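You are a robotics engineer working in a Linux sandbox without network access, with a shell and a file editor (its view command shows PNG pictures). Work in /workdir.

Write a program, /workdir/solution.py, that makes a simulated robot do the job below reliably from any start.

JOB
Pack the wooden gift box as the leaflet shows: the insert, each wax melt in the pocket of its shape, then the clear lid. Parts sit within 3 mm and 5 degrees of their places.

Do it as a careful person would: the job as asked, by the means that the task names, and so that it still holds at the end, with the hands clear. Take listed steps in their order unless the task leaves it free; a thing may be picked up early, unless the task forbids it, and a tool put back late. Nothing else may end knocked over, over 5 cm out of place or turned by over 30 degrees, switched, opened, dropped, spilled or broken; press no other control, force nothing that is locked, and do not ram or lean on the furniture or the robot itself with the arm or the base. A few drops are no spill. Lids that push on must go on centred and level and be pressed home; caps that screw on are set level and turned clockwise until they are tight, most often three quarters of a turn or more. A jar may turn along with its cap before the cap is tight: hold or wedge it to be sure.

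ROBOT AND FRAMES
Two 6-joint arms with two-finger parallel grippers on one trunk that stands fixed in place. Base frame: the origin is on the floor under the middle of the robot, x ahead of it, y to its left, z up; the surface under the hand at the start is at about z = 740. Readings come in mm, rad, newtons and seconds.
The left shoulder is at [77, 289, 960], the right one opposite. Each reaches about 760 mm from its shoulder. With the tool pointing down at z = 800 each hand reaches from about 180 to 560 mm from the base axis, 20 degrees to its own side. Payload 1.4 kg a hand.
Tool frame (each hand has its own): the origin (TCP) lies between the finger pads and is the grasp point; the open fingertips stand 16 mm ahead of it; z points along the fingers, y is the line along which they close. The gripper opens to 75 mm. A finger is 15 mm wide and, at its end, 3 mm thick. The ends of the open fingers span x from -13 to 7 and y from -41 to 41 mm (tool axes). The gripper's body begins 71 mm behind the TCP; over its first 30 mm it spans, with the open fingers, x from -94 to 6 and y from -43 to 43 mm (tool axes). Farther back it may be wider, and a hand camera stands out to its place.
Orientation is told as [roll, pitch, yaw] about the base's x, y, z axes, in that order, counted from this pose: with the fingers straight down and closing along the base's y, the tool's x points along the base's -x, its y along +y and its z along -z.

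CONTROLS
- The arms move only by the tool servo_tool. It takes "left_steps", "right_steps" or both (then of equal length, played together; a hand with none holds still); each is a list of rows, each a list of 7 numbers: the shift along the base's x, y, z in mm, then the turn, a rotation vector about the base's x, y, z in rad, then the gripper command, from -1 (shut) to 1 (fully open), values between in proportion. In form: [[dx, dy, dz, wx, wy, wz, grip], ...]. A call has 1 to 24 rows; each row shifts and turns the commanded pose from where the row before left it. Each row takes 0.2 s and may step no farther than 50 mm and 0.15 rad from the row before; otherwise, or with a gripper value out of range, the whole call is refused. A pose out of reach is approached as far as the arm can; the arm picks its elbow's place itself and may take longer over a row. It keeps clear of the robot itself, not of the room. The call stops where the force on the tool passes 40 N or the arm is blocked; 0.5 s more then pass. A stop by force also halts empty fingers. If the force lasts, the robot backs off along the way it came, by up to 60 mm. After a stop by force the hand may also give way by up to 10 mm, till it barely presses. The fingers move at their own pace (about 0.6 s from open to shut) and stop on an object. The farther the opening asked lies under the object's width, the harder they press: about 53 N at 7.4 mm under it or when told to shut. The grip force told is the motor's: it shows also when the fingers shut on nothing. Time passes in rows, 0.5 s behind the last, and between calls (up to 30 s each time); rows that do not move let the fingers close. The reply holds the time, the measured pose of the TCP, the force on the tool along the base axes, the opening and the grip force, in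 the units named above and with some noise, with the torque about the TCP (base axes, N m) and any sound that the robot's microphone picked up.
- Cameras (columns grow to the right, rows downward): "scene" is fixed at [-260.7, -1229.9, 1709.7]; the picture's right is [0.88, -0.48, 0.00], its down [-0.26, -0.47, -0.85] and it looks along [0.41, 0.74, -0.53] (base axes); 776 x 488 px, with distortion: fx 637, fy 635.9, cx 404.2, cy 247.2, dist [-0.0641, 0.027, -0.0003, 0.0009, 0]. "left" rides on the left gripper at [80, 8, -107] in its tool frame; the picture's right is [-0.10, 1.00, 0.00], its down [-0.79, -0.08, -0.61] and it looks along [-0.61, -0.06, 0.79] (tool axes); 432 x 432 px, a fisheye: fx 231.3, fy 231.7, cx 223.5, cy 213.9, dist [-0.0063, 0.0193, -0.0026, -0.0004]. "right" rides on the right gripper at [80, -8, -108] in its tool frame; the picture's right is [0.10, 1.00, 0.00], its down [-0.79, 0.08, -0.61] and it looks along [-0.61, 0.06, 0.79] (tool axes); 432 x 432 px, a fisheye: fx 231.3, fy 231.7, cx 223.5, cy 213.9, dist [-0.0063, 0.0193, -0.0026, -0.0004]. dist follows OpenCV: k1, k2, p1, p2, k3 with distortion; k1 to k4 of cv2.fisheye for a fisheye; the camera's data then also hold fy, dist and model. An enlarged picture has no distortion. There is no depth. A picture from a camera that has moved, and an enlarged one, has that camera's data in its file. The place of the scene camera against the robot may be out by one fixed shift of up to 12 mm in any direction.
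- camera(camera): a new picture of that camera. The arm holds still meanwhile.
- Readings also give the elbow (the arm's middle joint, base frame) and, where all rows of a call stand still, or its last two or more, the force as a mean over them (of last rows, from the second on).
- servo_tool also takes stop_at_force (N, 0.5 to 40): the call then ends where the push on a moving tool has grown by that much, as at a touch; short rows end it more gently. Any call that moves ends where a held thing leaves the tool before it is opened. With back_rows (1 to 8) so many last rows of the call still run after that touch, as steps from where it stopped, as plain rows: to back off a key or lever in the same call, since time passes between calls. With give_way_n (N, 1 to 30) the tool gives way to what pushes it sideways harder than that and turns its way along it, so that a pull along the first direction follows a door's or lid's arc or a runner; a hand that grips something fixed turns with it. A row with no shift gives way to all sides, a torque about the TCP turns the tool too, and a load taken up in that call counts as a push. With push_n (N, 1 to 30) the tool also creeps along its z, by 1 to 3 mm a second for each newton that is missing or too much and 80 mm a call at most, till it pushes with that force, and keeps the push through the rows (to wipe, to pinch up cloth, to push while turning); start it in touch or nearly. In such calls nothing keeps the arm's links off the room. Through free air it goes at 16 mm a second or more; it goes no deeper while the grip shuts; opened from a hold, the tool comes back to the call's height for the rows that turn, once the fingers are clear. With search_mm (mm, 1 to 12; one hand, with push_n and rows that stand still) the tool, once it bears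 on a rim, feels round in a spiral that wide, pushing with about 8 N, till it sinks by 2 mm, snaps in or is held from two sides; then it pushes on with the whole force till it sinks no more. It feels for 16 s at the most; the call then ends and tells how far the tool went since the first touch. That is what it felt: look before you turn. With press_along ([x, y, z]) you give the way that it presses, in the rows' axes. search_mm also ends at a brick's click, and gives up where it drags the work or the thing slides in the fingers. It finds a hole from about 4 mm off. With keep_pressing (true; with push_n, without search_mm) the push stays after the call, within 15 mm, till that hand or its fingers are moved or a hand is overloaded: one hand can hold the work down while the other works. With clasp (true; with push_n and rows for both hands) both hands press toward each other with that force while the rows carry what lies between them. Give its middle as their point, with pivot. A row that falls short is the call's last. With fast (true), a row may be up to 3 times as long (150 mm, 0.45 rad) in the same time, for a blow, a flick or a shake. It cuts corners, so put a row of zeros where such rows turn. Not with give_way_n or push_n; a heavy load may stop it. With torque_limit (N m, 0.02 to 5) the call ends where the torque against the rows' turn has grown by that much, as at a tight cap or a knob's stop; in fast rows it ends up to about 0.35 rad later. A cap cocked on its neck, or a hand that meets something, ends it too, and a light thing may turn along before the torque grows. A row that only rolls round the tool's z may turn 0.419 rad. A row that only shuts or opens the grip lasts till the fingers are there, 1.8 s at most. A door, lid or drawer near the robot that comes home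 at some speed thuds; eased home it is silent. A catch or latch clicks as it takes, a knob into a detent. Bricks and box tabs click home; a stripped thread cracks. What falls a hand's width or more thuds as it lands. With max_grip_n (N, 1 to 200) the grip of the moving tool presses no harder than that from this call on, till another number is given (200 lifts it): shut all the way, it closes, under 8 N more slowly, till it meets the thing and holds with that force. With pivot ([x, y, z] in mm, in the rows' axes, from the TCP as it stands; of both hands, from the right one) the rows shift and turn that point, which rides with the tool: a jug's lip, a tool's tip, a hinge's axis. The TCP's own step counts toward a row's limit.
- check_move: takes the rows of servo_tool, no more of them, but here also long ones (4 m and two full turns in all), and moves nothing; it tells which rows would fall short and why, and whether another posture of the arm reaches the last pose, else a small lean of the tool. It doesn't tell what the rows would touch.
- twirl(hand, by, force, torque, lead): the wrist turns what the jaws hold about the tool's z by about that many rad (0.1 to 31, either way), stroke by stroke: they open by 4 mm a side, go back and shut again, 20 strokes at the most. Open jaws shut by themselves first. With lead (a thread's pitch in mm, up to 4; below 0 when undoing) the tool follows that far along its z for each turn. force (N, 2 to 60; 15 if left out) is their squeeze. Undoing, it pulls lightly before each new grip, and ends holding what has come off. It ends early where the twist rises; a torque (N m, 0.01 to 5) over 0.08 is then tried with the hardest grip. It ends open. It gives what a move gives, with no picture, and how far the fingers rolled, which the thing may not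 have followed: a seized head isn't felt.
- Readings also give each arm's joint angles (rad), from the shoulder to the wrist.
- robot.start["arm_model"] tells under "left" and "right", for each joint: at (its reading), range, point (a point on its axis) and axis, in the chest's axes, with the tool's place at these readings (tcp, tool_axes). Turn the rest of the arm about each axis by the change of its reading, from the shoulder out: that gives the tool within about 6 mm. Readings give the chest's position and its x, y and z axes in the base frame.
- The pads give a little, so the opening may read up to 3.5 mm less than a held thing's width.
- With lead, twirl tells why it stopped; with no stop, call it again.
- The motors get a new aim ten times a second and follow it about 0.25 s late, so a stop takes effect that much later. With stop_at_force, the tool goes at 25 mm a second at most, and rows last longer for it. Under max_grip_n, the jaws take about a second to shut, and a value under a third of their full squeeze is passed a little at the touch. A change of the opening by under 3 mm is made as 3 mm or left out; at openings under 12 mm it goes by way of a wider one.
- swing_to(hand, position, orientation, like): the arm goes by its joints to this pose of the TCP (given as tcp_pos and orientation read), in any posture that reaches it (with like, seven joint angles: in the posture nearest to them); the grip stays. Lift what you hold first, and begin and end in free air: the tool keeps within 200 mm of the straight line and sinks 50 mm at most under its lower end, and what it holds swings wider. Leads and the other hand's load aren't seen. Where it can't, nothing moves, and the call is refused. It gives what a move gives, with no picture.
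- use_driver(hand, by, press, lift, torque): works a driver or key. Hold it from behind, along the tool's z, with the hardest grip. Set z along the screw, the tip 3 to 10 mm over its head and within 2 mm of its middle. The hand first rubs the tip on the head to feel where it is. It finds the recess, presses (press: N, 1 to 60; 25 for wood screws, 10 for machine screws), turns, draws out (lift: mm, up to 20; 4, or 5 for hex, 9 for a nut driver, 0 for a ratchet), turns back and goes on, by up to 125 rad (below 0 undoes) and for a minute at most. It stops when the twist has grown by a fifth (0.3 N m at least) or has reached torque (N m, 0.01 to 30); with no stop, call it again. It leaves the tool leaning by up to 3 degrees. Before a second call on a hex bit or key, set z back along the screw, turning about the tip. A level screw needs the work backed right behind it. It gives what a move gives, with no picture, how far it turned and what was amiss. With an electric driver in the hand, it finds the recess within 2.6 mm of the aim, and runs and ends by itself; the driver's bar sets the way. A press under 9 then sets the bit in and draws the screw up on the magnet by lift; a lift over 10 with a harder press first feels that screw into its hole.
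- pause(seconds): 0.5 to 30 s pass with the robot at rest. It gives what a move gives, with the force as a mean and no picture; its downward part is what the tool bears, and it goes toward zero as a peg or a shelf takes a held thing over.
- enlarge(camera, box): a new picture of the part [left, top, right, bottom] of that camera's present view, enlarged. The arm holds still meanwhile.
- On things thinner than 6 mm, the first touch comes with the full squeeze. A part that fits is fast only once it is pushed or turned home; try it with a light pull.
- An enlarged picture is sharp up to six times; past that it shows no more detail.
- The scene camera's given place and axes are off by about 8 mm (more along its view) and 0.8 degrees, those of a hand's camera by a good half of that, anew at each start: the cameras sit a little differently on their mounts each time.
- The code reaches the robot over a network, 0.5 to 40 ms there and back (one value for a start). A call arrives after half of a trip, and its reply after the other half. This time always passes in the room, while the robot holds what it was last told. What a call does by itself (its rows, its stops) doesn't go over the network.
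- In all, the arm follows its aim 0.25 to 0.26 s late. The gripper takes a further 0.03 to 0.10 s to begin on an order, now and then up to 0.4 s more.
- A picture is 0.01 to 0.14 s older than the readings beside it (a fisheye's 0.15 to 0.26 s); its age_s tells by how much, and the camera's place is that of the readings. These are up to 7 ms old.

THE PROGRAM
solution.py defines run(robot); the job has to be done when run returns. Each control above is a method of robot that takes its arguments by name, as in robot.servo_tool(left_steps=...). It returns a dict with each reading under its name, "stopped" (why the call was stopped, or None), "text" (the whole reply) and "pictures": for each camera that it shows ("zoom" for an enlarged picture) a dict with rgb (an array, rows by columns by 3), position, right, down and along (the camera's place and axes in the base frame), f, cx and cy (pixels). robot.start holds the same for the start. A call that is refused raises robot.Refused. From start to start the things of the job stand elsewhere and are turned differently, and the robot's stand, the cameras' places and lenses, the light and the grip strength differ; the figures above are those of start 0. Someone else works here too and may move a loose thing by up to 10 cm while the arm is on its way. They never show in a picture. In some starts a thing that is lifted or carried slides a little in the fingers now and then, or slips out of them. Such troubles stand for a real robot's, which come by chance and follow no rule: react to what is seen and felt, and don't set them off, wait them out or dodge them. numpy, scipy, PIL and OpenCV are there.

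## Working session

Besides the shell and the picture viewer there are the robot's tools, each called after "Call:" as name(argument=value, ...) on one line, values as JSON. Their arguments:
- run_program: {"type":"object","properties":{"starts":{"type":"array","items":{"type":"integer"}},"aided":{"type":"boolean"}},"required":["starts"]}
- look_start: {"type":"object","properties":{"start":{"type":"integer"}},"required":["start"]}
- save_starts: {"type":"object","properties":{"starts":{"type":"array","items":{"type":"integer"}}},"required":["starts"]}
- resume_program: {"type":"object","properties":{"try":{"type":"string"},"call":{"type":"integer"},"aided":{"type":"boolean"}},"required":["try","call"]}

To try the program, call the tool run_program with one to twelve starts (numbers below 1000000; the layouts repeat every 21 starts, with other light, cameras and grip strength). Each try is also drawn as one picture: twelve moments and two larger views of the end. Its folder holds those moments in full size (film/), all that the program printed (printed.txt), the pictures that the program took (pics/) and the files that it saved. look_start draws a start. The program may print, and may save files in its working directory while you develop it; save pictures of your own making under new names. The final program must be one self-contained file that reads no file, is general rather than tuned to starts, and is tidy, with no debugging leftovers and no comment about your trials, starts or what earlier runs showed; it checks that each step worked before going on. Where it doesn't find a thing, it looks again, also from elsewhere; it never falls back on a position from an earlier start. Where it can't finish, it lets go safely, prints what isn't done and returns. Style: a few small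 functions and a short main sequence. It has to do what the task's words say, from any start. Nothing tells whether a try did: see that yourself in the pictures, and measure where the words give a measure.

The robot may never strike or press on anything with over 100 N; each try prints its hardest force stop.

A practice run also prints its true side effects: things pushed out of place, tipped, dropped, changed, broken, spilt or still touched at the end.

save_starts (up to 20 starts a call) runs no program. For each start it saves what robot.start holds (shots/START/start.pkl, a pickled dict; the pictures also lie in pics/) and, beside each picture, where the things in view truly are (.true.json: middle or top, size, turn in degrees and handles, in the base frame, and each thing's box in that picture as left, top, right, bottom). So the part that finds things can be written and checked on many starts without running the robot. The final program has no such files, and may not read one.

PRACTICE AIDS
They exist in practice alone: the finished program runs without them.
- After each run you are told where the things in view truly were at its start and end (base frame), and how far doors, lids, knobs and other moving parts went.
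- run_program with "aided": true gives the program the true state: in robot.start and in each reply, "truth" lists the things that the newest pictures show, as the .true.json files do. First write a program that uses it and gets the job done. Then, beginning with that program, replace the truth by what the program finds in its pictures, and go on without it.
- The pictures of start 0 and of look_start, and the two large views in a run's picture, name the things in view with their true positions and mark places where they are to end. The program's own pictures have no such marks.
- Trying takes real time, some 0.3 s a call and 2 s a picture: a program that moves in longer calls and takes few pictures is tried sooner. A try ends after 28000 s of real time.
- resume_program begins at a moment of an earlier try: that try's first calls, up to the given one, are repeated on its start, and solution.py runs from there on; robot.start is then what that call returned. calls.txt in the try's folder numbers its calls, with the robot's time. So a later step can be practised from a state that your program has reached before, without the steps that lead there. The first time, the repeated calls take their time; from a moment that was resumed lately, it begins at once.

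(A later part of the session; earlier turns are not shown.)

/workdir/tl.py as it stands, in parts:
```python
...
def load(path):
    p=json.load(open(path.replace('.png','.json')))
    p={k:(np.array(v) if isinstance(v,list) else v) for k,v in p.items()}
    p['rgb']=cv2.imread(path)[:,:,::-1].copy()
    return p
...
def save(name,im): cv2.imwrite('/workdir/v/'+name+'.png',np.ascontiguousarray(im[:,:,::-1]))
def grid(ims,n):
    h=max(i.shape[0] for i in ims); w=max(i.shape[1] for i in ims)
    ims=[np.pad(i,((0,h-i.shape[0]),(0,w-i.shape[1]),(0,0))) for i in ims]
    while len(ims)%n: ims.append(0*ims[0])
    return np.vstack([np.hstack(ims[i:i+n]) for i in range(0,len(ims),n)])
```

```bash
cd /workdir; cat > kin.py <<'E'
import numpy as np, cv2, pickle
from scipy.spatial.transform import Rotation as Ro
np.set_printoptions(precision=2,suppress=True,linewidth=200)
DOWN=np.diag([-1.,1,-1])
def rv(v): return Ro.from_rotvec(v).as_matrix()
def Rz(a): return rv([0,0,a])
def tool(head,lean=0,tilt=0):
    return Rz(np.radians(head))@rv([np.radians(tilt),0,0])@rv([0,-np.radians(lean),0])@DOWN
def ik(hand,p,R):
    s=1 if hand=='left' else -1
    x,z=R[:,0],R[:,2]
    W=p-166.3*z-44*x-[60,300*s,960]
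    az=np.arctan2(W[1],W[0]); er=np.array([np.cos(az),np.sin(az),0]); et=np.array([-er[1],er[0],0])
    ph=np.arctan2(-z[2],z@er); yaw=np.arcsin(z@et)
    a=np.hypot(W[0],W[1])-20-74*np.cos(ph); b=W[2]+74*np.sin(ph); d=np.hypot(a,b)
    n=np.array([-np.sin(ph)*er[0],-np.sin(ph)*er[1],-np.cos(ph)])
    roll=np.arctan2(x@np.cross(z,n),x@n)
    dd=min(d,516.2)
    q2=np.arctan2(a,b)-np.arccos(np.clip((264**2+dd*dd-252.24**2)/(2*264*dd),-1,1))
    q4=np.pi-np.arccos(np.clip((264**2+252.24**2-dd*dd)/(2*264*252.24),-1,1))+0.2402
    q5=ph-(q2+q4-np.pi/2)
    return np.array([-s*az,q2,q4,q5,np.pi/2+s*-yaw,-s*roll]),d
class Arm:
    def __init__(s,robot,hand):
        s.robot,s.hand=robot,hand; s.read(robot.start); s.cp,s.cR=s.p.copy(),s.R.copy(); s.g=1
    def read(s,r):
        h=s.hand; s.r=r
        s.p=np.array(r[h+'_tcp_pos']); s.R=Ro.from_euler('xyz',r[h+'_orientation']).as_matrix()@DOWN
        s.f=np.array(r[h+'_wrist_force']); s.gap=r[h+'_finger_gap']; s.q=np.delete(r[h+'_joint angles'],2)
    def go(s,p=None,R=None,g=None,step=30,hold=0,**k):
        p=s.cp if p is None else np.array(p,float); R=s.cR if R is None else R
        if g is not None: s.g=g
        d=p-s.cp; w=Ro.from_matrix(R@s.cR.T).as_rotvec()
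        n=int(max(1,np.ceil(np.linalg.norm(d)/step),np.ceil(np.linalg.norm(w)/.13)))
        rows=[[*map(float,d/n),*map(float,w/n),s.g]]*n+[[0,0,0,0,0,0,s.g]]*hold
        for i in range(0,len(rows),24):
            r=s.robot.servo_tool(**{s.hand+'_steps':rows[i:i+24]},**k); s.read(r)
            if r['stopped']: s.cp,s.cR=s.p.copy(),s.R.copy(); return r['stopped']
        s.cp,s.cR=p,R
    def err(s): return f"dp {s.p-s.cp} dR {np.degrees(Ro.from_matrix(s.R@s.cR.T).as_rotvec())} f {s.f}"
def proj(p,P):
    d=np.asarray(P,float)-p['position']
    x,y,z=d@p['right'],d@p['down'],d@p['along']
    m=p.get('model'); k=p.get('dist')
    if m=='fisheye':
        r=np.hypot(x,y)+1e-12; t=np.arctan2(r,z); s=t*(1+k[0]*t**2+k[1]*t**4+k[2]*t**6+k[3]*t**8)/r; u,v=x*s,y*s
    else:
        u,v=x/z,y/z
        if m=='radial':
            r2=u*u+v*v; s=1+k[0]*r2+k[1]*r2*r2
            u,v=u*s+2*k[2]*u*v+k[3]*(r2+2*u*u),v*s+k[2]*(r2+2*v*v)+2*k[3]*u*v
    return np.stack([p['f']*u+p['cx'],p.get('fy',p['f'])*v+p['cy']],-1)
def zoom_at(robot,cam,pic,P,half):
    c=proj(pic,P); h,w=pic['rgb'].shape[:2]
    b=[int(np.clip(c[0]-half*w/h,0,w-9)),int(np.clip(c[1]-half,0,h-9)),int(np.clip(c[0]+half*w/h,9,w)),int(np.clip(c[1]+half,9,h))]
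    return robot.enlarge(camera=cam,box=b)
LOG=open('log.txt','w')
def log(*a): print(*a,file=LOG,flush=True)
def find(r,k): return [t for t in r['truth'] if k in t['name']][0]
E
cat > /tmp/e.py <<'E'
def run(robot):
    L,A=Arm(robot,'left'),Arm(robot,'right')
    log(A.r['text']); log(ik('right',A.p,A.R),A.q, ik('left',L.p,L.R),L.q)
    sc=robot.start['pictures']['scene']
    L.go([250,480,1020],tool(0)); log('L',L.err(),ik('left',L.p,L.R),L.q)
    A.go([420,-200,830],tool(0),g=0); log(A.err(),ik('right',A.p,A.R),A.q); log(A.r['text'],A.r.keys(), A.r.get('pictures',{}).keys())
    for i in range(2): A.go(); log('still',A.err())
    zoom_at(robot,'scene',sc,A.p+[0,0,70],110)
    zoom_at(robot,'scene',sc,A.p+[0,0,10],45)
    robot.camera(camera='right')
    A.go([420,-200,830],tool(-75,0),g=0); log(A.err(),ik('right',A.p,A.R),A.q)
    zoom_at(robot,'scene',sc,A.p+[0,0,70],110)
    zoom_at(robot,'scene',sc,A.p+[0,0,10],45)
    A.go([560,-60,830],tool(20,40),g=0); log(A.err(),ik('right',A.p,A.R),A.q)
    zoom_at(robot,'scene',sc,A.p+[-50,0,40],110)
    robot.camera(camera='right')
    for ax in range(3):
        for sg in (1,-1):
            for i in range(6):
                A.go(A.cp+np.eye(3)[ax]*sg); log(ax,sg,A.p,A.err())
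    A.go([620,-25,800],tool(25,40),g=-1); log(A.err())
    log(A.go([620,-25,735],step=5,stop_at_force=6),A.p,A.err()); log(A.r['text'])
    A.go(A.cp+[0,0,5]); log(A.p,A.err())
    robot.camera(camera='right');zoom_at(robot,'scene',sc,A.p+[-50,0,40],110)
    log(A.go(A.cp+[-75,0,0],step=5,stop_at_force=12),A.p,A.err()); log(A.r['text'])
    zoom_at(robot,'scene',sc,A.p+[-50,0,40],110)
    A.go(A.cp+[10,0,60])
    log(find(robot.camera(camera='scene'),'gift'))
E
cat kin.py /tmp/e.py > solution.py
```

```text
(no output)
```

Call:
run_program(starts=[8], aided=true)

```text
start 8: the program ran to its end; ended at 47 s after 58 calls; force stops 0; side effects: none; picture: runs/005_start8/film.png
truly, at the start (base frame, mm): cream box insert middle [615.0, -217.0, 754.0], turned -3.0 degrees; pink heart wax melt middle [485.0, 8.0, 751.0], turned 118.0 degrees; orange hexagon wax melt middle [430.0, 195.0, 751.0], turned -70.0 degrees; yellow star wax melt middle [421.0, -74.0, 751.0], turned -43.0 degrees; blue drop wax melt middle [444.0, -156.0, 751.0], turned 130.0 degrees; green square wax melt middle [424.0, -249.0, 751.0], turned -57.0 degrees; purple triangle wax melt middle [472.0, 79.0, 751.0], turned 123.0 degrees; clear ribboned lid middle [595.0, 200.0, 767.0], turned -1.0 degrees; yellow mould band middle [443.0, 465.0, 746.0], turned -99.0 degrees; mould funnel middle [473.0, 365.0, 754.0], turned -80.0 degrees; red mould band middle [443.0, 565.0, 746.0], turned -85.0 degrees; pink mould half middle [578.0, 370.0, 786.0], turned -70.0 degrees; steel mould foot middle [558.0, 515.0, 757.0], turned -90.0 degrees; blue mould band middle [473.0, 665.0, 746.0], turned -78.0 degrees; pink mould half middle [578.0, 655.0, 786.0], turned 75.0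 degrees; wooden gift box middle [618.0, -25.0, 749.0], turned -90.0 degrees
truly, at the end (base frame, mm): cream box insert middle [615.0, -217.0, 754.0], turned -3.0 degrees; pink heart wax melt middle [485.0, 8.0, 751.0], turned 118.0 degrees; orange hexagon wax melt middle [430.0, 195.0, 751.0], turned -70.0 degrees; yellow star wax melt middle [421.0, -74.0, 751.0], turned -43.0 degrees; blue drop wax melt middle [444.0, -156.0, 751.0], turned 130.0 degrees; green square wax melt middle [424.0, -249.0, 751.0], turned -57.0 degrees; purple triangle wax melt middle [472.0, 79.0, 751.0], turned 123.0 degrees; clear ribboned lid middle [595.0, 200.0, 767.0], turned -1.0 degrees; wooden gift box middle [602.0, -27.0, 749.0], turned -90.0 degrees; leaflet middle [834.0, -37.0, 873.0], turned -90.0 degrees; yellow mould band middle [443.0, 465.0, 746.0], turned -99.0 degrees; red mould band middle [443.0, 565.0, 746.0], turned -85.0 degrees; mould funnel middle [473.0, 365.0, 754.0], turned -80.0 degrees; pink mould half middle [578.0, 370.0, 786.0], turned -70.0 degrees; blue mould band middle [473.0, 665.0, 746.0], turned -78.0 degrees; steel mould foot middle [558.0, 515.0, 757.0], turned -90.0 degrees
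```

```bash
cd /workdir; ls runs/005_start8 runs/005_start8/pics | tr '\n' ' '; grep -v "^left_\|^chest" runs/005_start8/log.txt | cut -c1-220; cat > /tmp/a.py <<'E'
import sys; sys.path.insert(0,'/workdir')
from tl import *
f=sorted(glob.glob('runs/005_start8/pics/*.png'))[3:]
save('a',grid([load(x)['rgb'] for x in f if 'zoom' in x][:6],2))
save('b',grid([load(x)['rgb'] for x in f if 'right' in x],3))
E
python3 /tmp/a.py
```

```text
runs/005_start8: calls.txt film film.png log.txt pics printed.txt solution.py  runs/005_start8/pics: 000_left.json 000_left.png 000_right.json 000_right.png 000_scene.json 000_scene.png 005_zoom.json 005_zoom.png 006_zoom.json 006_zoom.png 007_right.json 007_right.png 010_zoom.json 010_zoom.png 011_zoom.json 011_zoom.png 013_zoom.json 013_zoom.png 014_right.json 014_right.png 060_right.json 060_right.png 061_zoom.json 061_zoom.png 063_zoom.json 063_zoom.png 066_scene.json 066_scene.png time_s: 0.0
right_tcp_pos: [293.5, -157.9, 1012.3]
right_orientation: [0.007, 0.006, 0.007]
right_wrist_force: [-0.6, 0.1, 0.1]
right_moment: [0.0, 0.02, 0.01]
right_finger_gap: 75.2
right_gripper_force: 0.0
right_joint angles: [0.469, 0.161, 0.0, 1.524, 1.459, 1.562, 0.463]
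right_elbow: [115.1, -272.0, 1220.9]
(array([0.47, 0.16, 1.52, 1.46, 1.58, 0.46]), np.float64(413.4956003687461)) [0.47 0.16 1.52 1.46 1.56 0.46] (array([-0.54,  0.09,  1.67,  1.39,  1.56, -0.53]), np.float64(389.32144155004966)) [-0.54  0.09  1.67  1.39  1
L dp [-0.7 -1.5 -2.4] dR [0.23 0.4  0.8 ] f [-1.1 -2.  -2.7] (array([-0.65,  0.1 ,  1.58,  1.47,  1.56, -0.64]), np.float64(405.1283578613293)) [-0.65  0.1   1.58  1.47  1.58 -0.64]
dp [-8.3  1.   2. ] dR [-0.17  1.38 -0.57] f [-5.9 -1.1 -0.1] (array([0.25, 0.66, 1.55, 0.96, 1.57, 0.26]), np.float64(409.40683176778606)) [0.25 0.66 1.55 0.96 1.57 0.26]
time_s: 3.3
right_tcp_pos: [411.7, -199.0, 832.0]
right_orientation: [-0.003, 0.024, -0.01]
right_wrist_force: [-5.9, -1.1, -0.1]
right_moment: [-0.03, 0.09, -0.04]
right_finger_gap: 38.0
right_gripper_force: 0.0
right_joint angles: [0.248, 0.656, 0.0, 1.553, 0.956, 1.567, 0.258]
right_elbow: [236.2, -255.8, 1169.0]
right joints allow a turn about the tool's z of: [1.745, -2.269]
still dp [-6.2  1.1  2.5] dR [ 0.    0.8  -0.23] f [-6.2 -0.7  0.1]
still dp [-6.1  1.1  2.5] dR [ 0.    0.8  -0.23] f [-6.  -1.   0.7]
dp [-4.1  0.9 -6. ] dR [-0.04  1.6   2.3 ] f [ 5.5  1.3 -0.8] (array([0.16, 0.55, 1.76, 0.86, 1.57, 1.43]), np.float64(374.9907711259686)) [0.16 0.55 1.76 0.86 1.57 1.43]
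dp [-4.8 -5.9  3.8] dR [-0.02  0.61 -1.63] f [-6.3 -3.1  1.4] (array([0.46, 0.75, 1.49, 0.22, 1.49, 0.11]), np.float64(419.1885093751107)) [0.46 0.75 1.49 0.22 1.66 0.11]
0 1 [556.1 -65.1 834.4] dp [-4.9 -5.1  4.4] dR [-0.1   0.28 -0.92] f [-6.9 -3.1  0.4]
0 1 [558.2 -64.3 835.4] dp [-3.8 -4.3  5.4] dR [-0.    0.01 -0.92] f [-7.4 -3.3  0.9]
0 1 [559.3 -63.8 835.3] dp [-3.7 -3.8  5.3] dR [-0.    0.01 -0.92] f [-8.3 -3.4  0.4]
0 1 [560.  -63.6 835. ] dp [-4.  -3.6  5. ] dR [ 0.08  0.04 -0.73] f [-7.4 -3.3  0.6]
0 1 [561.2 -63.2 835.3] dp [-3.8 -3.2  5.3] dR [ 0.16 -0.18 -0.73] f [-8.6 -3.5  1. ]
0 1 [563.1 -62.8 835.4] dp [-2.9 -2.8  5.4] dR [ 0.21 -0.34 -0.73] f [-9.1 -4.4  0.1]
0 -1 [562.9 -62.3 835.4] dp [-2.1 -2.3  5.4] dR [ 0.21 -0.34 -0.67] f [-6.3 -3.2  1. ]
0 -1 [562.9 -62.1 835.8] dp [-1.1 -2.1  5.8] dR [ 0.21 -0.34 -0.67] f [-3.8 -2.3  1. ]
0 -1 [562.7 -61.8 835.8] dp [-0.3 -1.8  5.8] dR [ 0.21 -0.34 -0.67] f [-2.4 -1.7  0.6]
0 -1 [562.5 -61.3 835.6] dp [ 0.5 -1.3  5.6] dR [ 0.21 -0.34 -0.56] f [-1.5 -0.9  0.5]
0 -1 [562.5 -61.3 835.7] dp [ 1.5 -1.3  5.7] dR [ 0.21 -0.34 -0.56] f [ 1.7 -0.3  1.1]
0 -1 [562.3 -61.2 835.5] dp [ 2.3 -1.2  5.5] dR [ 0.21 -0.34 -0.56] f [2.8 0.5 2.3]
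1 1 [562.3 -61.1 835.4] dp [ 2.3 -2.1  5.4] dR [ 0.21 -0.34 -0.56] f [1.7 1.4 2. ]
1 1 [562.2 -61.  835.4] dp [ 2.2 -3.   5.4] dR [ 0.21 -0.34 -0.56] f [1.4 0.7 1.6]
1 1 [561.6 -60.4 835.1] dp [ 1.6 -3.4  5.1] dR [ 0.21 -0.34 -0.56] f [ 0.6 -0.8  1.5]
1 1 [561.5 -59.6 834.9] dp [ 1.5 -3.6  4.9] dR [ 0.22 -0.34 -0.45] f [-2.4 -2.   0.6]
1 1 [561.1 -58.6 835.1] dp [ 1.1 -3.6  5.1] dR [ 0.22 -0.34 -0.33] f [-2.9 -1.9  0.4]
1 1 [560.9 -58.1 835. ] dp [ 0.9 -4.1  5. ] dR [ 0.22 -0.34 -0.22] f [-3.3 -2.3  0.9]
1 -1 [560.9 -58.1 835.1] dp [ 0.9 -3.1  5.1] dR [ 0.22 -0.34 -0.22] f [-2.9 -2.   1.4]
1 -1 [560.9 -58.1 835.1] dp [ 0.9 -2.1  5.1] dR [ 0.22 -0.34 -0.22] f [-1.6 -1.2  1.3]
1 -1 [561.  -58.3 835. ] dp [ 1.  -1.3  5. ] dR [ 0.22 -0.34 -0.22] f [-0.4 -0.5  0.7]
1 -1 [561.1 -58.6 835. ] dp [ 1.1 -0.6  5. ] dR [ 0.22 -0.34 -0.22] f [0.9 0.6 1.3]
1 -1 [561.2 -59.2 835. ] dp [ 1.2 -0.2  5. ] dR [ 0.22 -0.34 -0.33] f [1.9 1.1 0.9]
1 -1 [561.3 -59.6 834.9] dp [1.3 0.4 4.9] dR [ 0.22 -0.34 -0.33] f [1.6 0.7 0.5]
2 1 [561.6 -60.  834.8] dp [1.6 0.  3.8] dR [ 0.22 -0.34 -0.39] f [1.8 1.6 0.8]
2 1 [561.5 -59.7 834.7] dp [1.5 0.3 2.7] dR [ 0.22 -0.34 -0.33] f [1.4 0.6 1.4]
2 1 [561.6 -60.  834.7] dp [1.6 0.  1.7] dR [ 0.22 -0.34 -0.39] f [ 2.4  0.5 -0.5]
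2 1 [561.4 -59.7 834.7] dp [1.4 0.3 0.7] dR [ 0.22 -0.34 -0.33] f [ 0.   0.5 -0.2]
2 1 [561.6 -60.  834.8] dp [ 1.6  0.  -0.2] dR [ 0.22 -0.34 -0.39] f [ 1.1  1.4 -0.1]
2 1 [561.4 -59.8 834.8] dp [ 1.4  0.2 -1.2] dR [ 0.22 -0.34 -0.33] f [ 0.1  0.9 -1. ]
2 -1 [561.3 -59.6 834.8] dp [ 1.3  0.4 -0.2] dR [ 0.22 -0.34 -0.33] f [ 0.6 -0.8 -0.6]
2 -1 [561.5 -59.9 834.7] dp [1.5 0.1 0.7] dR [ 0.22 -0.34 -0.33] f [1.8 1.  0.9]
2 -1 [561.3 -59.7 834.7] dp [1.3 0.3 1.7] dR [ 0.22 -0.34 -0.33] f [ 0.7 -0.2  0.4]
2 -1 [561.4 -60.  834.6] dp [1.4 0.  2.6] dR [ 0.22 -0.34 -0.33] f [1.6 0.9 1.1]
2 -1 [561.3 -59.8 834.5] dp [1.3 0.2 3.5] dR [ 0.14 -0.25 -0.37] f [1.  0.3 1.2]
2 -1 [561.4 -60.1 834.4] dp [ 1.4 -0.1  4.4] dR [ 0.14 -0.25 -0.37] f [1.9 0.5 0.9]
dp [ 3.7  2.4 11.8] dR [ 1.02 -2.04 -1.03] f [-10.1  -4.   -0.3]
stopped in row 13 (right hand): the force on the tool changed by as much as was asked; the commanded pose now lies on the row's line, as far along as the tool got [626.9 -19.8 762.1] dp [0. 0. 0.] dR [0. 0. 0.] f [3.2 1.
time_s: 41.1
right_tcp_pos: [626.9, -19.8, 762.1]
right_orientation: [0.0, -0.738, 0.424]
right_wrist_force: [3.2, 1.4, 0.1]
right_moment: [0.0, -0.02, -0.02]
right_finger_gap: 0.0
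right_gripper_force: 45.2
right_joint angles: [0.464, 1.201, 0.0, 0.96, 0.243, 1.597, 0.03]
right_elbow: [298.1, -180.8, 1056.1]
right joints allow a turn about the tool's z of: [1.92, -2.094]
stopped in row 13 (right hand): the force on the tool changed by as much as was asked; the commanded pose now lies on the row's line, as far along as the tool got
[626.9 -19.8 762.4] dp [ 0.   0.  -4.7] dR [0. 0. 0.] f [ 6.   2.6 -1.3]
None [556.4 -23.  761.8] dp [ 4.5 -3.2 -5.3] dR [-0.27 -0.12  0.13] f [ 7.1  3.1 -1.6]
time_s: 45.4
right_tcp_pos: [556.4, -23.0, 761.8]
right_orientation: [-0.007, -0.738, 0.431]
right_wrist_force: [7.1, 3.1, -1.6]
right_moment: [-0.03, 0.08, 0.05]
right_finger_gap: 0.0
right_gripper_force: 45.4
right_joint angles: [0.524, 0.944, 0.0, 1.482, -0.021, 1.641, 0.07]
right_elbow: [263.0, -183.0, 1114.9]
right joints allow a turn about the tool's z of: [1.92, -2.094]
{'name': 'wooden gift box', 'centre': [602.0, -27.0, 749.0], 'size': [212.0, 146.0, 18.0], 'yaw': -90.0, 'tilt': 0, 'foot_top_z': [740.0, 758.0]}
```

View /workdir/v/a.png

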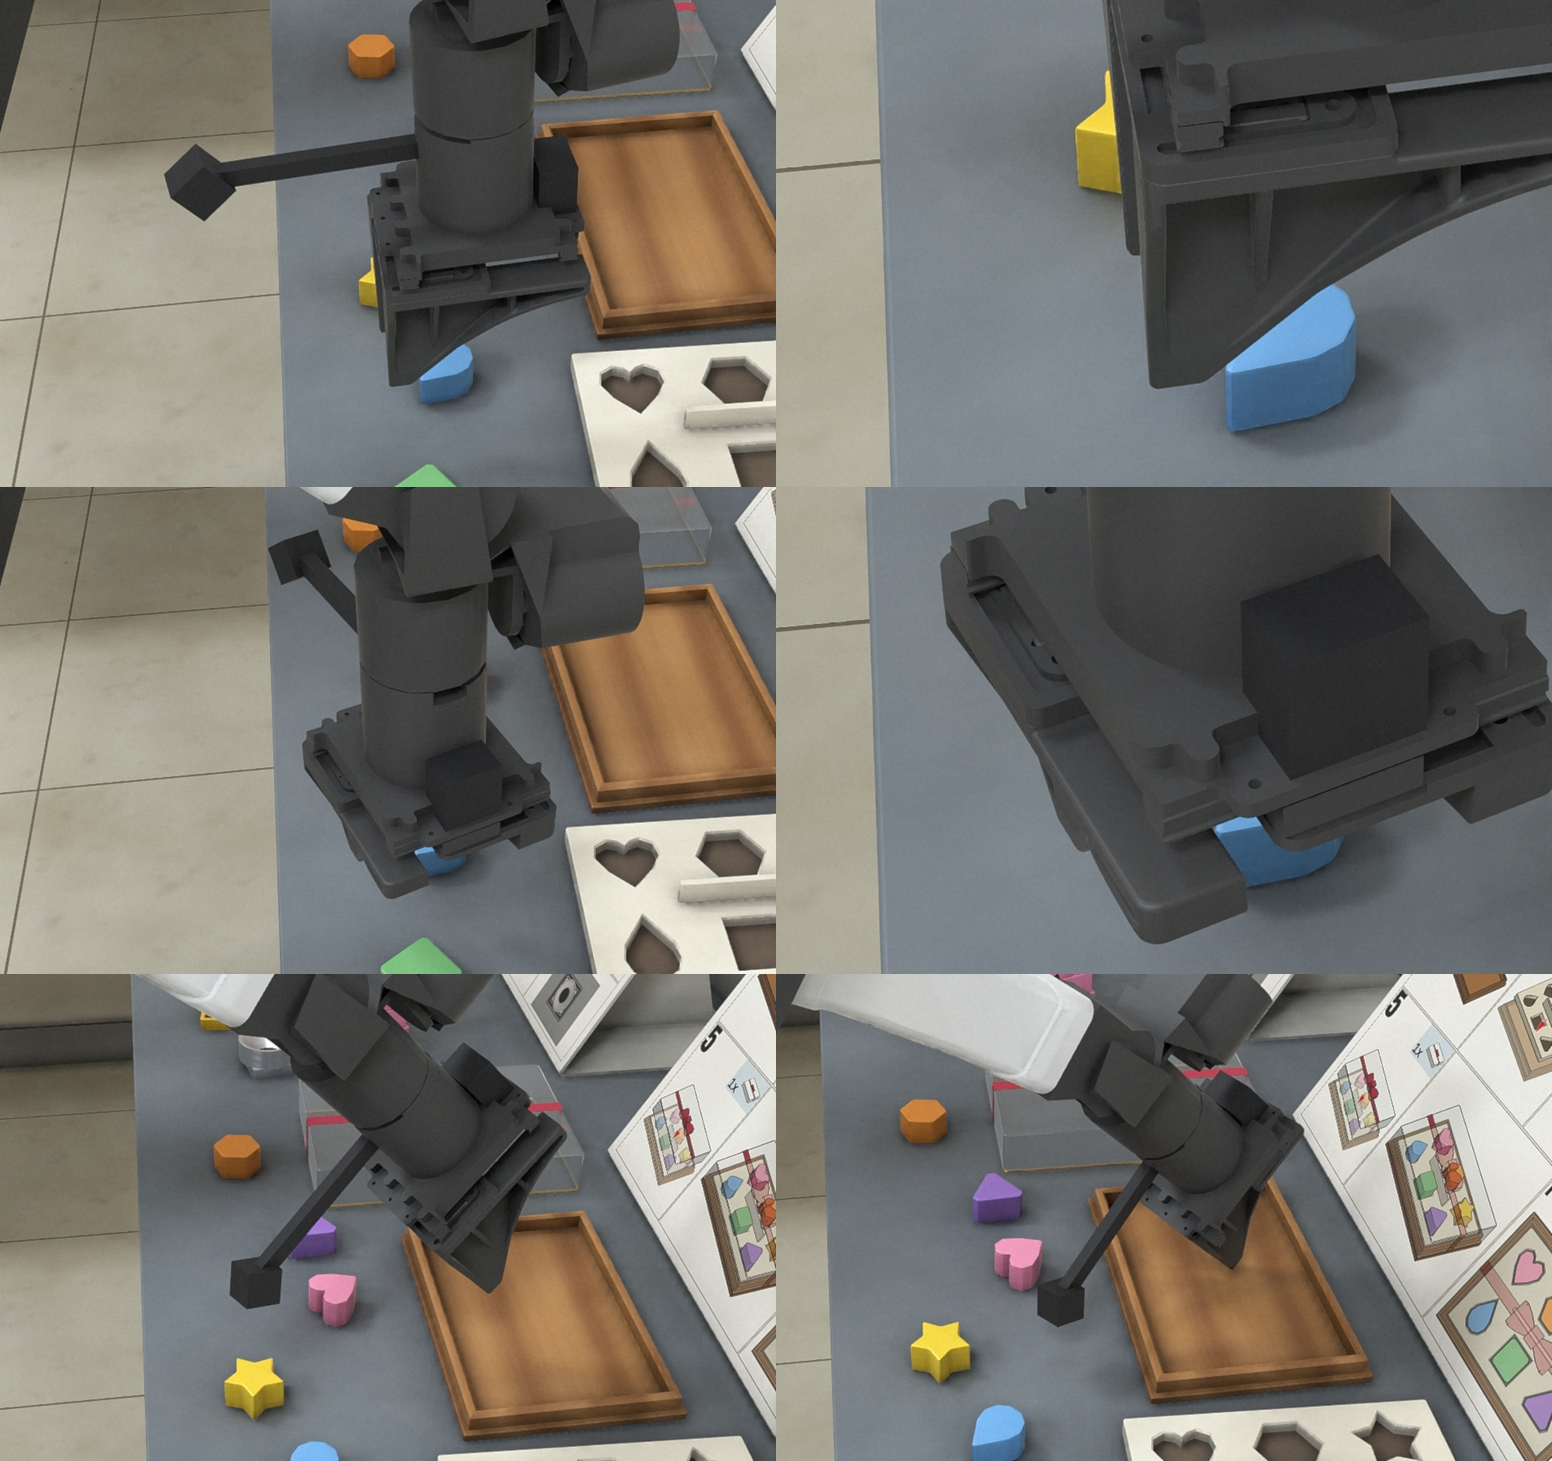

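View /workdir/v/b.png

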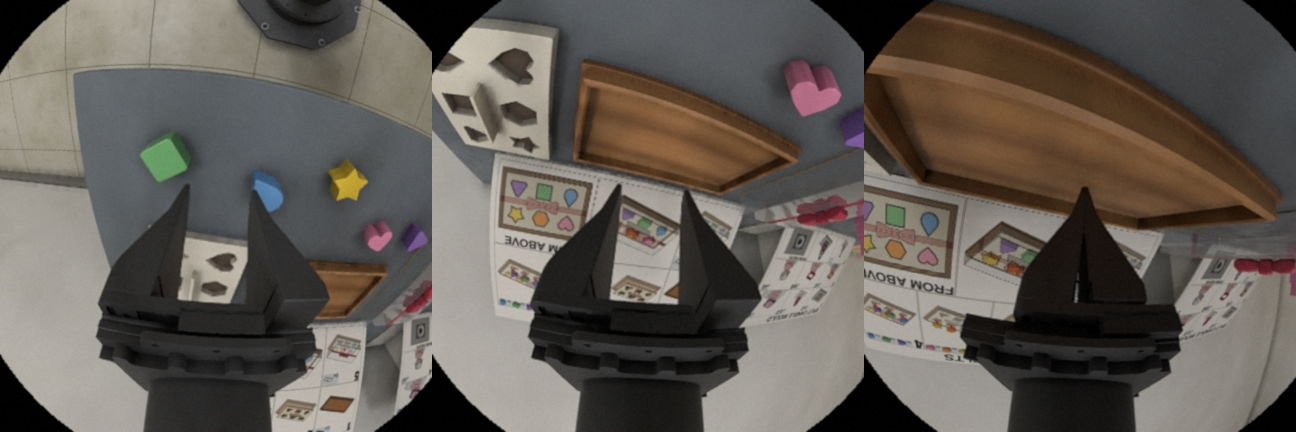

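```bash
cd /workdir
cat > /tmp/a.py <<'E'
import sys; sys.path.insert(0,'/workdir')
from kin import *
import json,glob
def ok(h,p,R,D=503):
    q,d=ik(h,np.array(p,float),R)
    return d<D and abs(q[3])<1.48 and abs(q[4]-1.571)<1.45 and abs(q[5])<1.98 and q[1]<2
def tip(p,R): return np.array(p,float)-R@[0,0,10]
for bx,by in [(518,-25),(568,-75),(568,25),(568,125),(618,-75),(618,-25),(618,25),(618,125),(630,25),(668,25)]:
    o=f'box {bx},{by}: '
    for n,py in(('heart',62),('hex',0),('star',-62)):
        for h in('left','right'):
            l=[ (l,[hd for hd in range(-120,120,5) if ok(h,tip([bx+33,by+py,765],tool(hd,l)),tool(hd,l))]) for l in range(0,70,2)]
            l=[x[0] for x in l if x[1]]
            o+=f'{n}{h[0].upper()} {l[0] if l else "--"} '
    o+=' | rib tilt(lean): '
    for h,hd,sg in(('left',-90,1),('right',90,-1)):
        for be in (20,35,48):
          for a in range(0,60):
            R=rv([0,-np.radians(a),0])@tool(hd,be)
            p=np.array([bx-62,by,745])+rv([0,-np.radians(a),0])@[62,0,20]
            if ok(h,tip(p,R),R): break
          o+=f'{h[0].upper()}{a}({be}) '
    print(o)
E
python3 /tmp/a.py
```

```text
box 518,-25: heartL 20 heartR 28 hexL 26 hexR 20 starL 36 starR 0  | rib tilt(lean): L5(20) L0(35) L0(48) R0(20) R0(35) R0(48) 
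box 568,-75: heartL 34 heartR 32 hexL 44 hexR 26 starL 54 starR 22  | rib tilt(lean): L23(20) L13(35) L6(48) R5(20) R0(35) R0(48) 
box 568,25: heartL 24 heartR 46 hexL 30 hexR 36 starL 38 starR 30  | rib tilt(lean): L9(20) L3(35) L0(48) R15(20) R7(35) R1(48) 
box 568,125: heartL 18 heartR 66 hexL 22 hexR 52 starL 26 starR 42  | rib tilt(lean): L1(20) L0(35) L0(48) R32(20) R21(35) R13(48) 
box 618,-75: heartL 46 heartR 42 hexL 56 hexR 36 starL -- starR 32  | rib tilt(lean): L33(20) L25(35) L19(48) R15(20) R11(35) R8(48) 
box 618,-25: heartL 40 heartR 50 hexL 48 hexR 42 starL 58 starR 36  | rib tilt(lean): L26(20) L19(35) L14(48) R20(20) R14(35) R10(48) 
box 618,25: heartL 36 heartR 58 hexL 42 hexR 48 starL 50 starR 40  | rib tilt(lean): L20(20) L14(35) L10(48) R26(20) R19(35) R14(48) 
box 618,125: heartL 30 heartR -- hexL 32 hexR 66 starL 38 starR 54  | rib tilt(lean): L12(20) L9(35) L8(48) R43(20) R33(35) R26(48) 
box 630,25: heartL 38 heartR 60 hexL 44 hexR 50 starL 52 starR 44  | rib tilt(lean): L22(20) L17(35) L13(48) R28(20) R21(35) R17(48) 
box 668,25: heartL 48 heartR -- hexL 54 hexR 62 starL 64 starR 52  | rib tilt(lean): L30(20) L25(35) L22(48) R36(20) R30(35) R26(48) 
```

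```bash
cd /workdir; cat > /tmp/e.py <<'E'
CAM=np.array([80,0,-107.])
def view(robot,A,P,head,lean,dist,halves,up=0):
    R=tool(head,lean); ax=R@rv([0,-np.radians(up),0])@np.array([-.61,0,.79])
    A.go(np.array(P)-ax*dist-R@CAM,R,hold=3)
    r=robot.camera(camera=A.hand); pic=r['pictures'][A.hand]
    for h in halves: zoom_at(robot,A.hand,pic,np.array(P,float),h)
def run(robot):
    L,A=Arm(robot,'left'),Arm(robot,'right')
    # insert (364,-195,-2) box (468,25) lid (423,260,15)
    view(robot,A,[364,-195,750],0,-20,210,[125],20)
    view(robot,A,[364,-228,750],0,0,150,[100,45],15)
    view(robot,A,[364,-162,750],70,10,150,[100,45],15)
    view(robot,A,[269,-195,745],0,30,130,[100,45],22)
    A.go(A.cp+[0,0,60]);A.go([330,-300,950],tool(0))
    view(robot,L,[468,25,750],0,-20,230,[130],20)
    view(robot,L,[395,131,750],-30,25,130,[100,45],22)
    L.go(L.cp+[0,0,90])
    view(robot,L,[423,260,780],15,-20,230,[130],20)
    view(robot,L,[423,260,787],-75,30,140,[130,70],15)
    view(robot,L,[423,260,787],15,30,140,[130,70],15)
E
cat kin.py /tmp/e.py > solution.py
```

```text
(no output)
```

Call:
run_program(starts=[9])

```text
start 9: the program ran to its end; ended at 28 s after 36 calls; force stops 4, the hardest at 78 N; side effects: mb lid is still touched; picture: runs/006_start9/film.png
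truly, at the start (base frame, mm): cream box insert middle [364.0, -195.0, 754.0], turned -2.0 degrees; pink heart wax melt middle [291.0, -87.0, 751.0], turned 72.0 degrees; orange hexagon wax melt middle [246.0, 166.0, 751.0], turned 11.0 degrees; yellow star wax melt middle [330.0, 102.0, 751.0], turned -6.0 degrees; blue drop wax melt middle [302.0, -27.0, 751.0], turned 97.0 degrees; green square wax melt middle [236.0, 29.0, 751.0], turned 180.0 degrees; purple triangle wax melt middle [234.0, 98.0, 751.0], turned 142.0 degrees; clear ribboned lid middle [423.0, 260.0, 767.0], turned 15.0 degrees; wooden gift box middle [468.0, 25.0, 749.0], turned -90.0 degrees; mould funnel middle [323.0, 415.0, 754.0], turned -80.0 degrees; pink mould half middle [428.0, 420.0, 786.0], turned -70.0 degrees; yellow mould band middle [293.0, 515.0, 746.0], turned -99.0 degrees; leaflet middle [680.0, 9.0, 873.0], turned -90.0 degrees; steel mould foot middle [408.0, 565.0, 757.0], turned -90.0 degrees
truly, at the end (base frame, mm): cream box insert middle [366.0, -198.0, 754.0], turned -1.0 degrees; pink heart wax melt middle [291.0, -87.0, 751.0], turned 72.0 degrees; orange hexagon wax melt middle [246.0, 166.0, 751.0], turned 11.0 degrees; yellow star wax melt middle [291.0, 142.0, 751.0], turned 70.0 degrees; blue drop wax melt middle [302.0, -27.0, 751.0], turned 97.0 degrees; green square wax melt middle [236.0, 29.0, 751.0], turned 180.0 degrees; purple triangle wax melt middle [234.0, 98.0, 751.0], turned 142.0 degrees; clear ribboned lid middle [491.0, 257.0, 767.0], turned 9.0 degrees; pink mould half middle [428.0, 420.0, 786.0], turned -70.0 degrees; mould funnel middle [323.0, 415.0, 754.0], turned -80.0 degrees; wooden gift box middle [468.0, 25.0, 749.0], turned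 -90.0 degrees; yellow mould band middle [293.0, 515.0, 746.0], turned -99.0 degrees; steel mould foot middle [408.0, 565.0, 757.0], turned -90.0 degrees; leaflet middle [693.0, 6.0, 873.0], turned -93.0 degrees; leaflet middle [682.0, 565.0, 873.0], turned -90.0 degrees; pink mould half middle [428.0, 705.0, 786.0], turned 75.0 degrees
```

```bash
cd /workdir; cat > /tmp/a.py <<'E'
import sys; sys.path.insert(0,'/workdir')
from tl import *
f=sorted(glob.glob('runs/006_start9/pics/*zoom.png'));print([x[-12:-9] for x in f])
save('a',grid([load(x)['rgb'] for x in f],4))
E
python3 /tmp/a.py
```

```text
['003', '006', '007', '011', '012', '015', '016', '022', '026', '027', '031', '035', '036', '039', '040']
```

View /workdir/v/a.png

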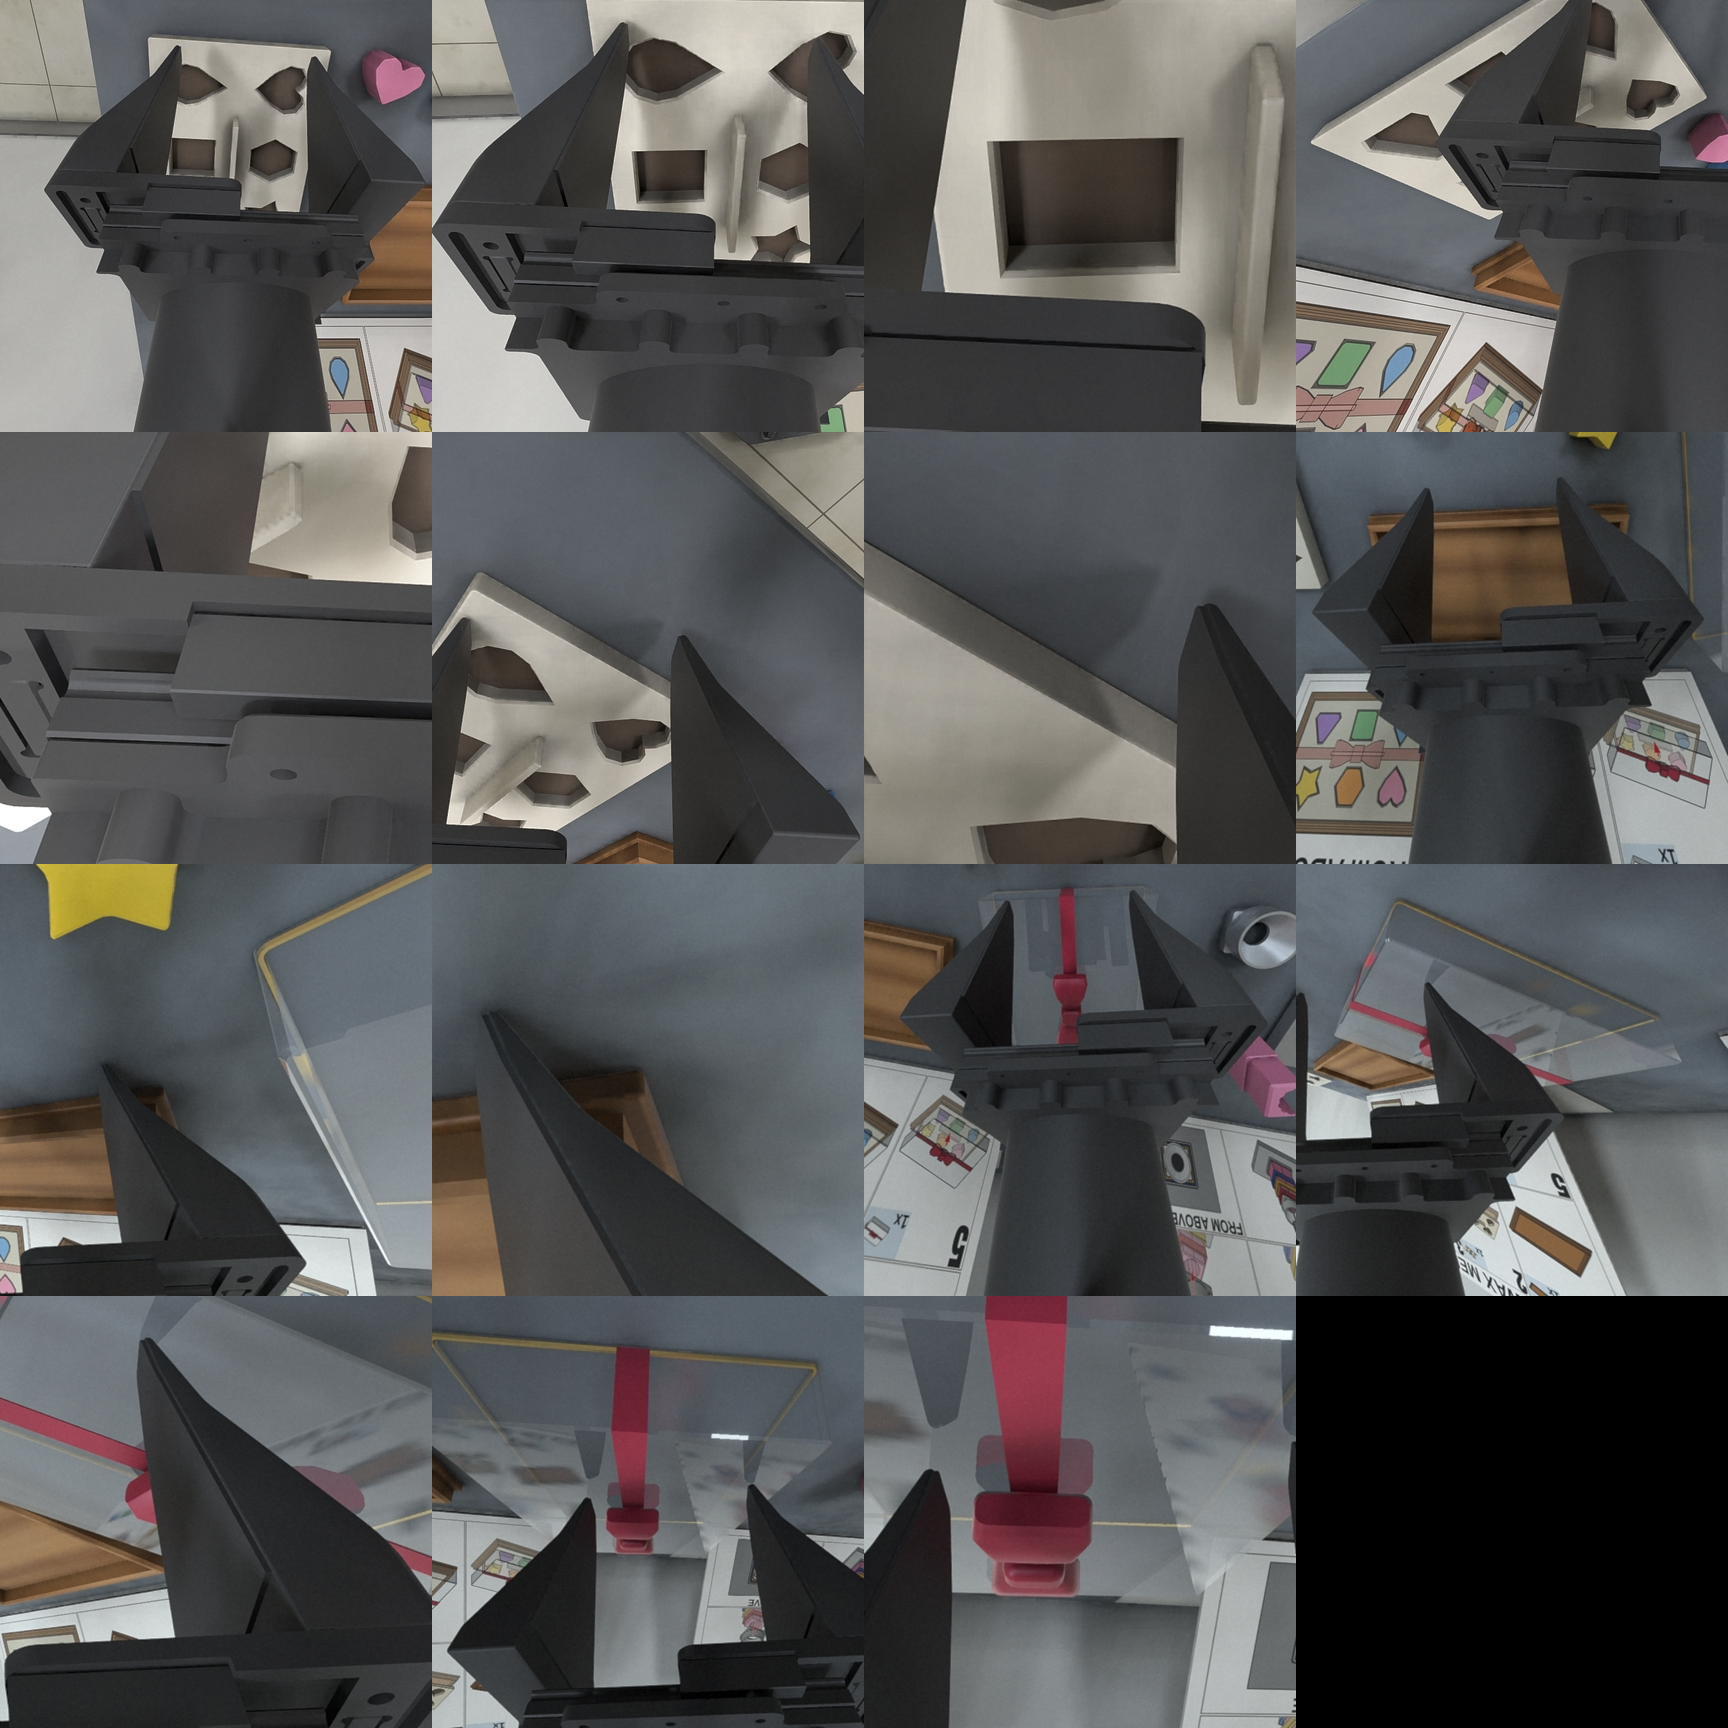

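```bash
cd /workdir
cat > /tmp/e.py <<'E'
CAM=np.array([80,0,-107.])
def view(robot,A,P,head,lean,z,halves,up=30):
    R=tool(head,lean); ax=R@rv([0,np.radians(up),0])@np.array([-.61,0,.79])
    dist=(z+(R@CAM)[2]-P[2])/-ax[2]
    p=np.array(P)-ax*dist-R@CAM
    A.go([*A.cp[:2],max(A.cp[2],850)])
    A.go([*p[:2],850],R); A.go(p,R,hold=3)
    r=robot.camera(camera=A.hand); pic=r['pictures'][A.hand]
    log(P,A.p,A.err(),dist)
    for h in halves: zoom_at(robot,A.hand,pic,np.array(P,float),h*150/dist)
def run(robot):
    L,A=Arm(robot,'left'),Arm(robot,'right')
    L.go([300,400,950],tool(0))
    I=np.array([364,-195,750.])
    view(robot,A,I,0,0,830,[150],38)
    for dx in(-62,0,62):
        for dy in (-33,33):
            view(robot,A,I+[dx,dy,0],0 if dy<0 else 40,10,795,[48],30)
    view(robot,A,I,60,20,810,[150],25)
    view(robot,A,I+[-95,62,0],0,30,800,[60],25)
    for P in([291,-87,755],[302,-27,755],[236,29,755]):
        view(robot,A,P,0,0,790,[42],35); view(robot,A,P,40,30,800,[42],25)
    A.go(A.cp+[0,0,60]);A.go([300,-400,950],tool(0))
    for P in([246,166,755],[330,102,755],[234,98,755]):
        view(robot,L,P,0,0,810,[42],35); view(robot,L,P,-40,30,820,[42],25)
    view(robot,L,[468,25,750],0,0,860,[170],35)
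    view(robot,L,[395,131,750],-30,25,830,[100,40],25)
    view(robot,L,[468,25,750],-70,25,840,[170],25)
    view(robot,L,[423,260,780],15,0,880,[170,70],35)
    view(robot,L,[423,260,787],-75,30,840,[170,70],22)
    view(robot,L,[423,260,787],15,30,840,[170,70],22)
    view(robot,L,[339,162,745],-20,25,830,[40],25)
E
cat kin.py /tmp/e.py > solution.py
```

```text
(no output)
```

Call:
run_program(starts=[9], aided=true)

```text
start 9: the program ran to its end; ended at 127 s after 147 calls; force stops 0; side effects: none; picture: runs/007_start9/film.png
truly, at the start (base frame, mm): cream box insert middle [364.0, -195.0, 754.0], turned -2.0 degrees; pink heart wax melt middle [291.0, -87.0, 751.0], turned 72.0 degrees; orange hexagon wax melt middle [246.0, 166.0, 751.0], turned 11.0 degrees; yellow star wax melt middle [330.0, 102.0, 751.0], turned -6.0 degrees; blue drop wax melt middle [302.0, -27.0, 751.0], turned 97.0 degrees; green square wax melt middle [236.0, 29.0, 751.0], turned 180.0 degrees; purple triangle wax melt middle [234.0, 98.0, 751.0], turned 142.0 degrees; clear ribboned lid middle [423.0, 260.0, 767.0], turned 15.0 degrees; wooden gift box middle [468.0, 25.0, 749.0], turned -90.0 degrees; mould funnel middle [323.0, 415.0, 754.0], turned -80.0 degrees; pink mould half middle [428.0, 420.0, 786.0], turned -70.0 degrees; yellow mould band middle [293.0, 515.0, 746.0], turned -99.0 degrees; leaflet middle [680.0, 9.0, 873.0], turned -90.0 degrees; steel mould foot middle [408.0, 565.0, 757.0], turned -90.0 degrees
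truly, at the end (base frame, mm): cream box insert middle [364.0, -195.0, 754.0], turned -2.0 degrees; pink heart wax melt middle [291.0, -87.0, 751.0], turned 72.0 degrees; orange hexagon wax melt middle [246.0, 166.0, 751.0], turned 11.0 degrees; yellow star wax melt middle [330.0, 102.0, 751.0], turned -6.0 degrees; blue drop wax melt middle [302.0, -27.0, 751.0], turned 97.0 degrees; green square wax melt middle [236.0, 29.0, 751.0], turned 180.0 degrees; purple triangle wax melt middle [234.0, 98.0, 751.0], turned 142.0 degrees; clear ribboned lid middle [423.0, 260.0, 767.0], turned 15.0 degrees; wooden gift box middle [468.0, 25.0, 749.0], turned -90.0 degrees; mould funnel middle [323.0, 415.0, 754.0], turned -80.0 degrees; pink mould half middle [428.0, 420.0, 786.0], turned -70.0 degrees; yellow mould band middle [293.0, 515.0, 746.0], turned -99.0 degrees; steel mould foot middle [408.0, 565.0, 757.0], turned -90.0 degrees; leaflet middle [680.0, 9.0, 873.0], turned -90.0 degrees; red mould band middle [293.0, 615.0, 746.0], turned -85.0 degrees
```

```bash
cd /workdir; cat > /tmp/a.py <<'E'
import sys; sys.path.insert(0,'/workdir')
from tl import *
f=sorted(glob.glob('runs/007_start9/pics/*zoom.png'));print([x[-12:-9] for x in f])
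save('a',grid([load(x)['rgb'] for x in f[:12]],4))
save('b',grid([load(x)['rgb'] for x in f[20:]],4))
E
python3 /tmp/a.py
```

```text
['007', '012', '018', '024', '029', '035', '041', '047', '052', '058', '064', '070', '075', '081', '087', '095', '101', '107', '113', '118', '124', '130', '135', '136', '142', '148', '149', '155', '156', '161', '162', '168']
```

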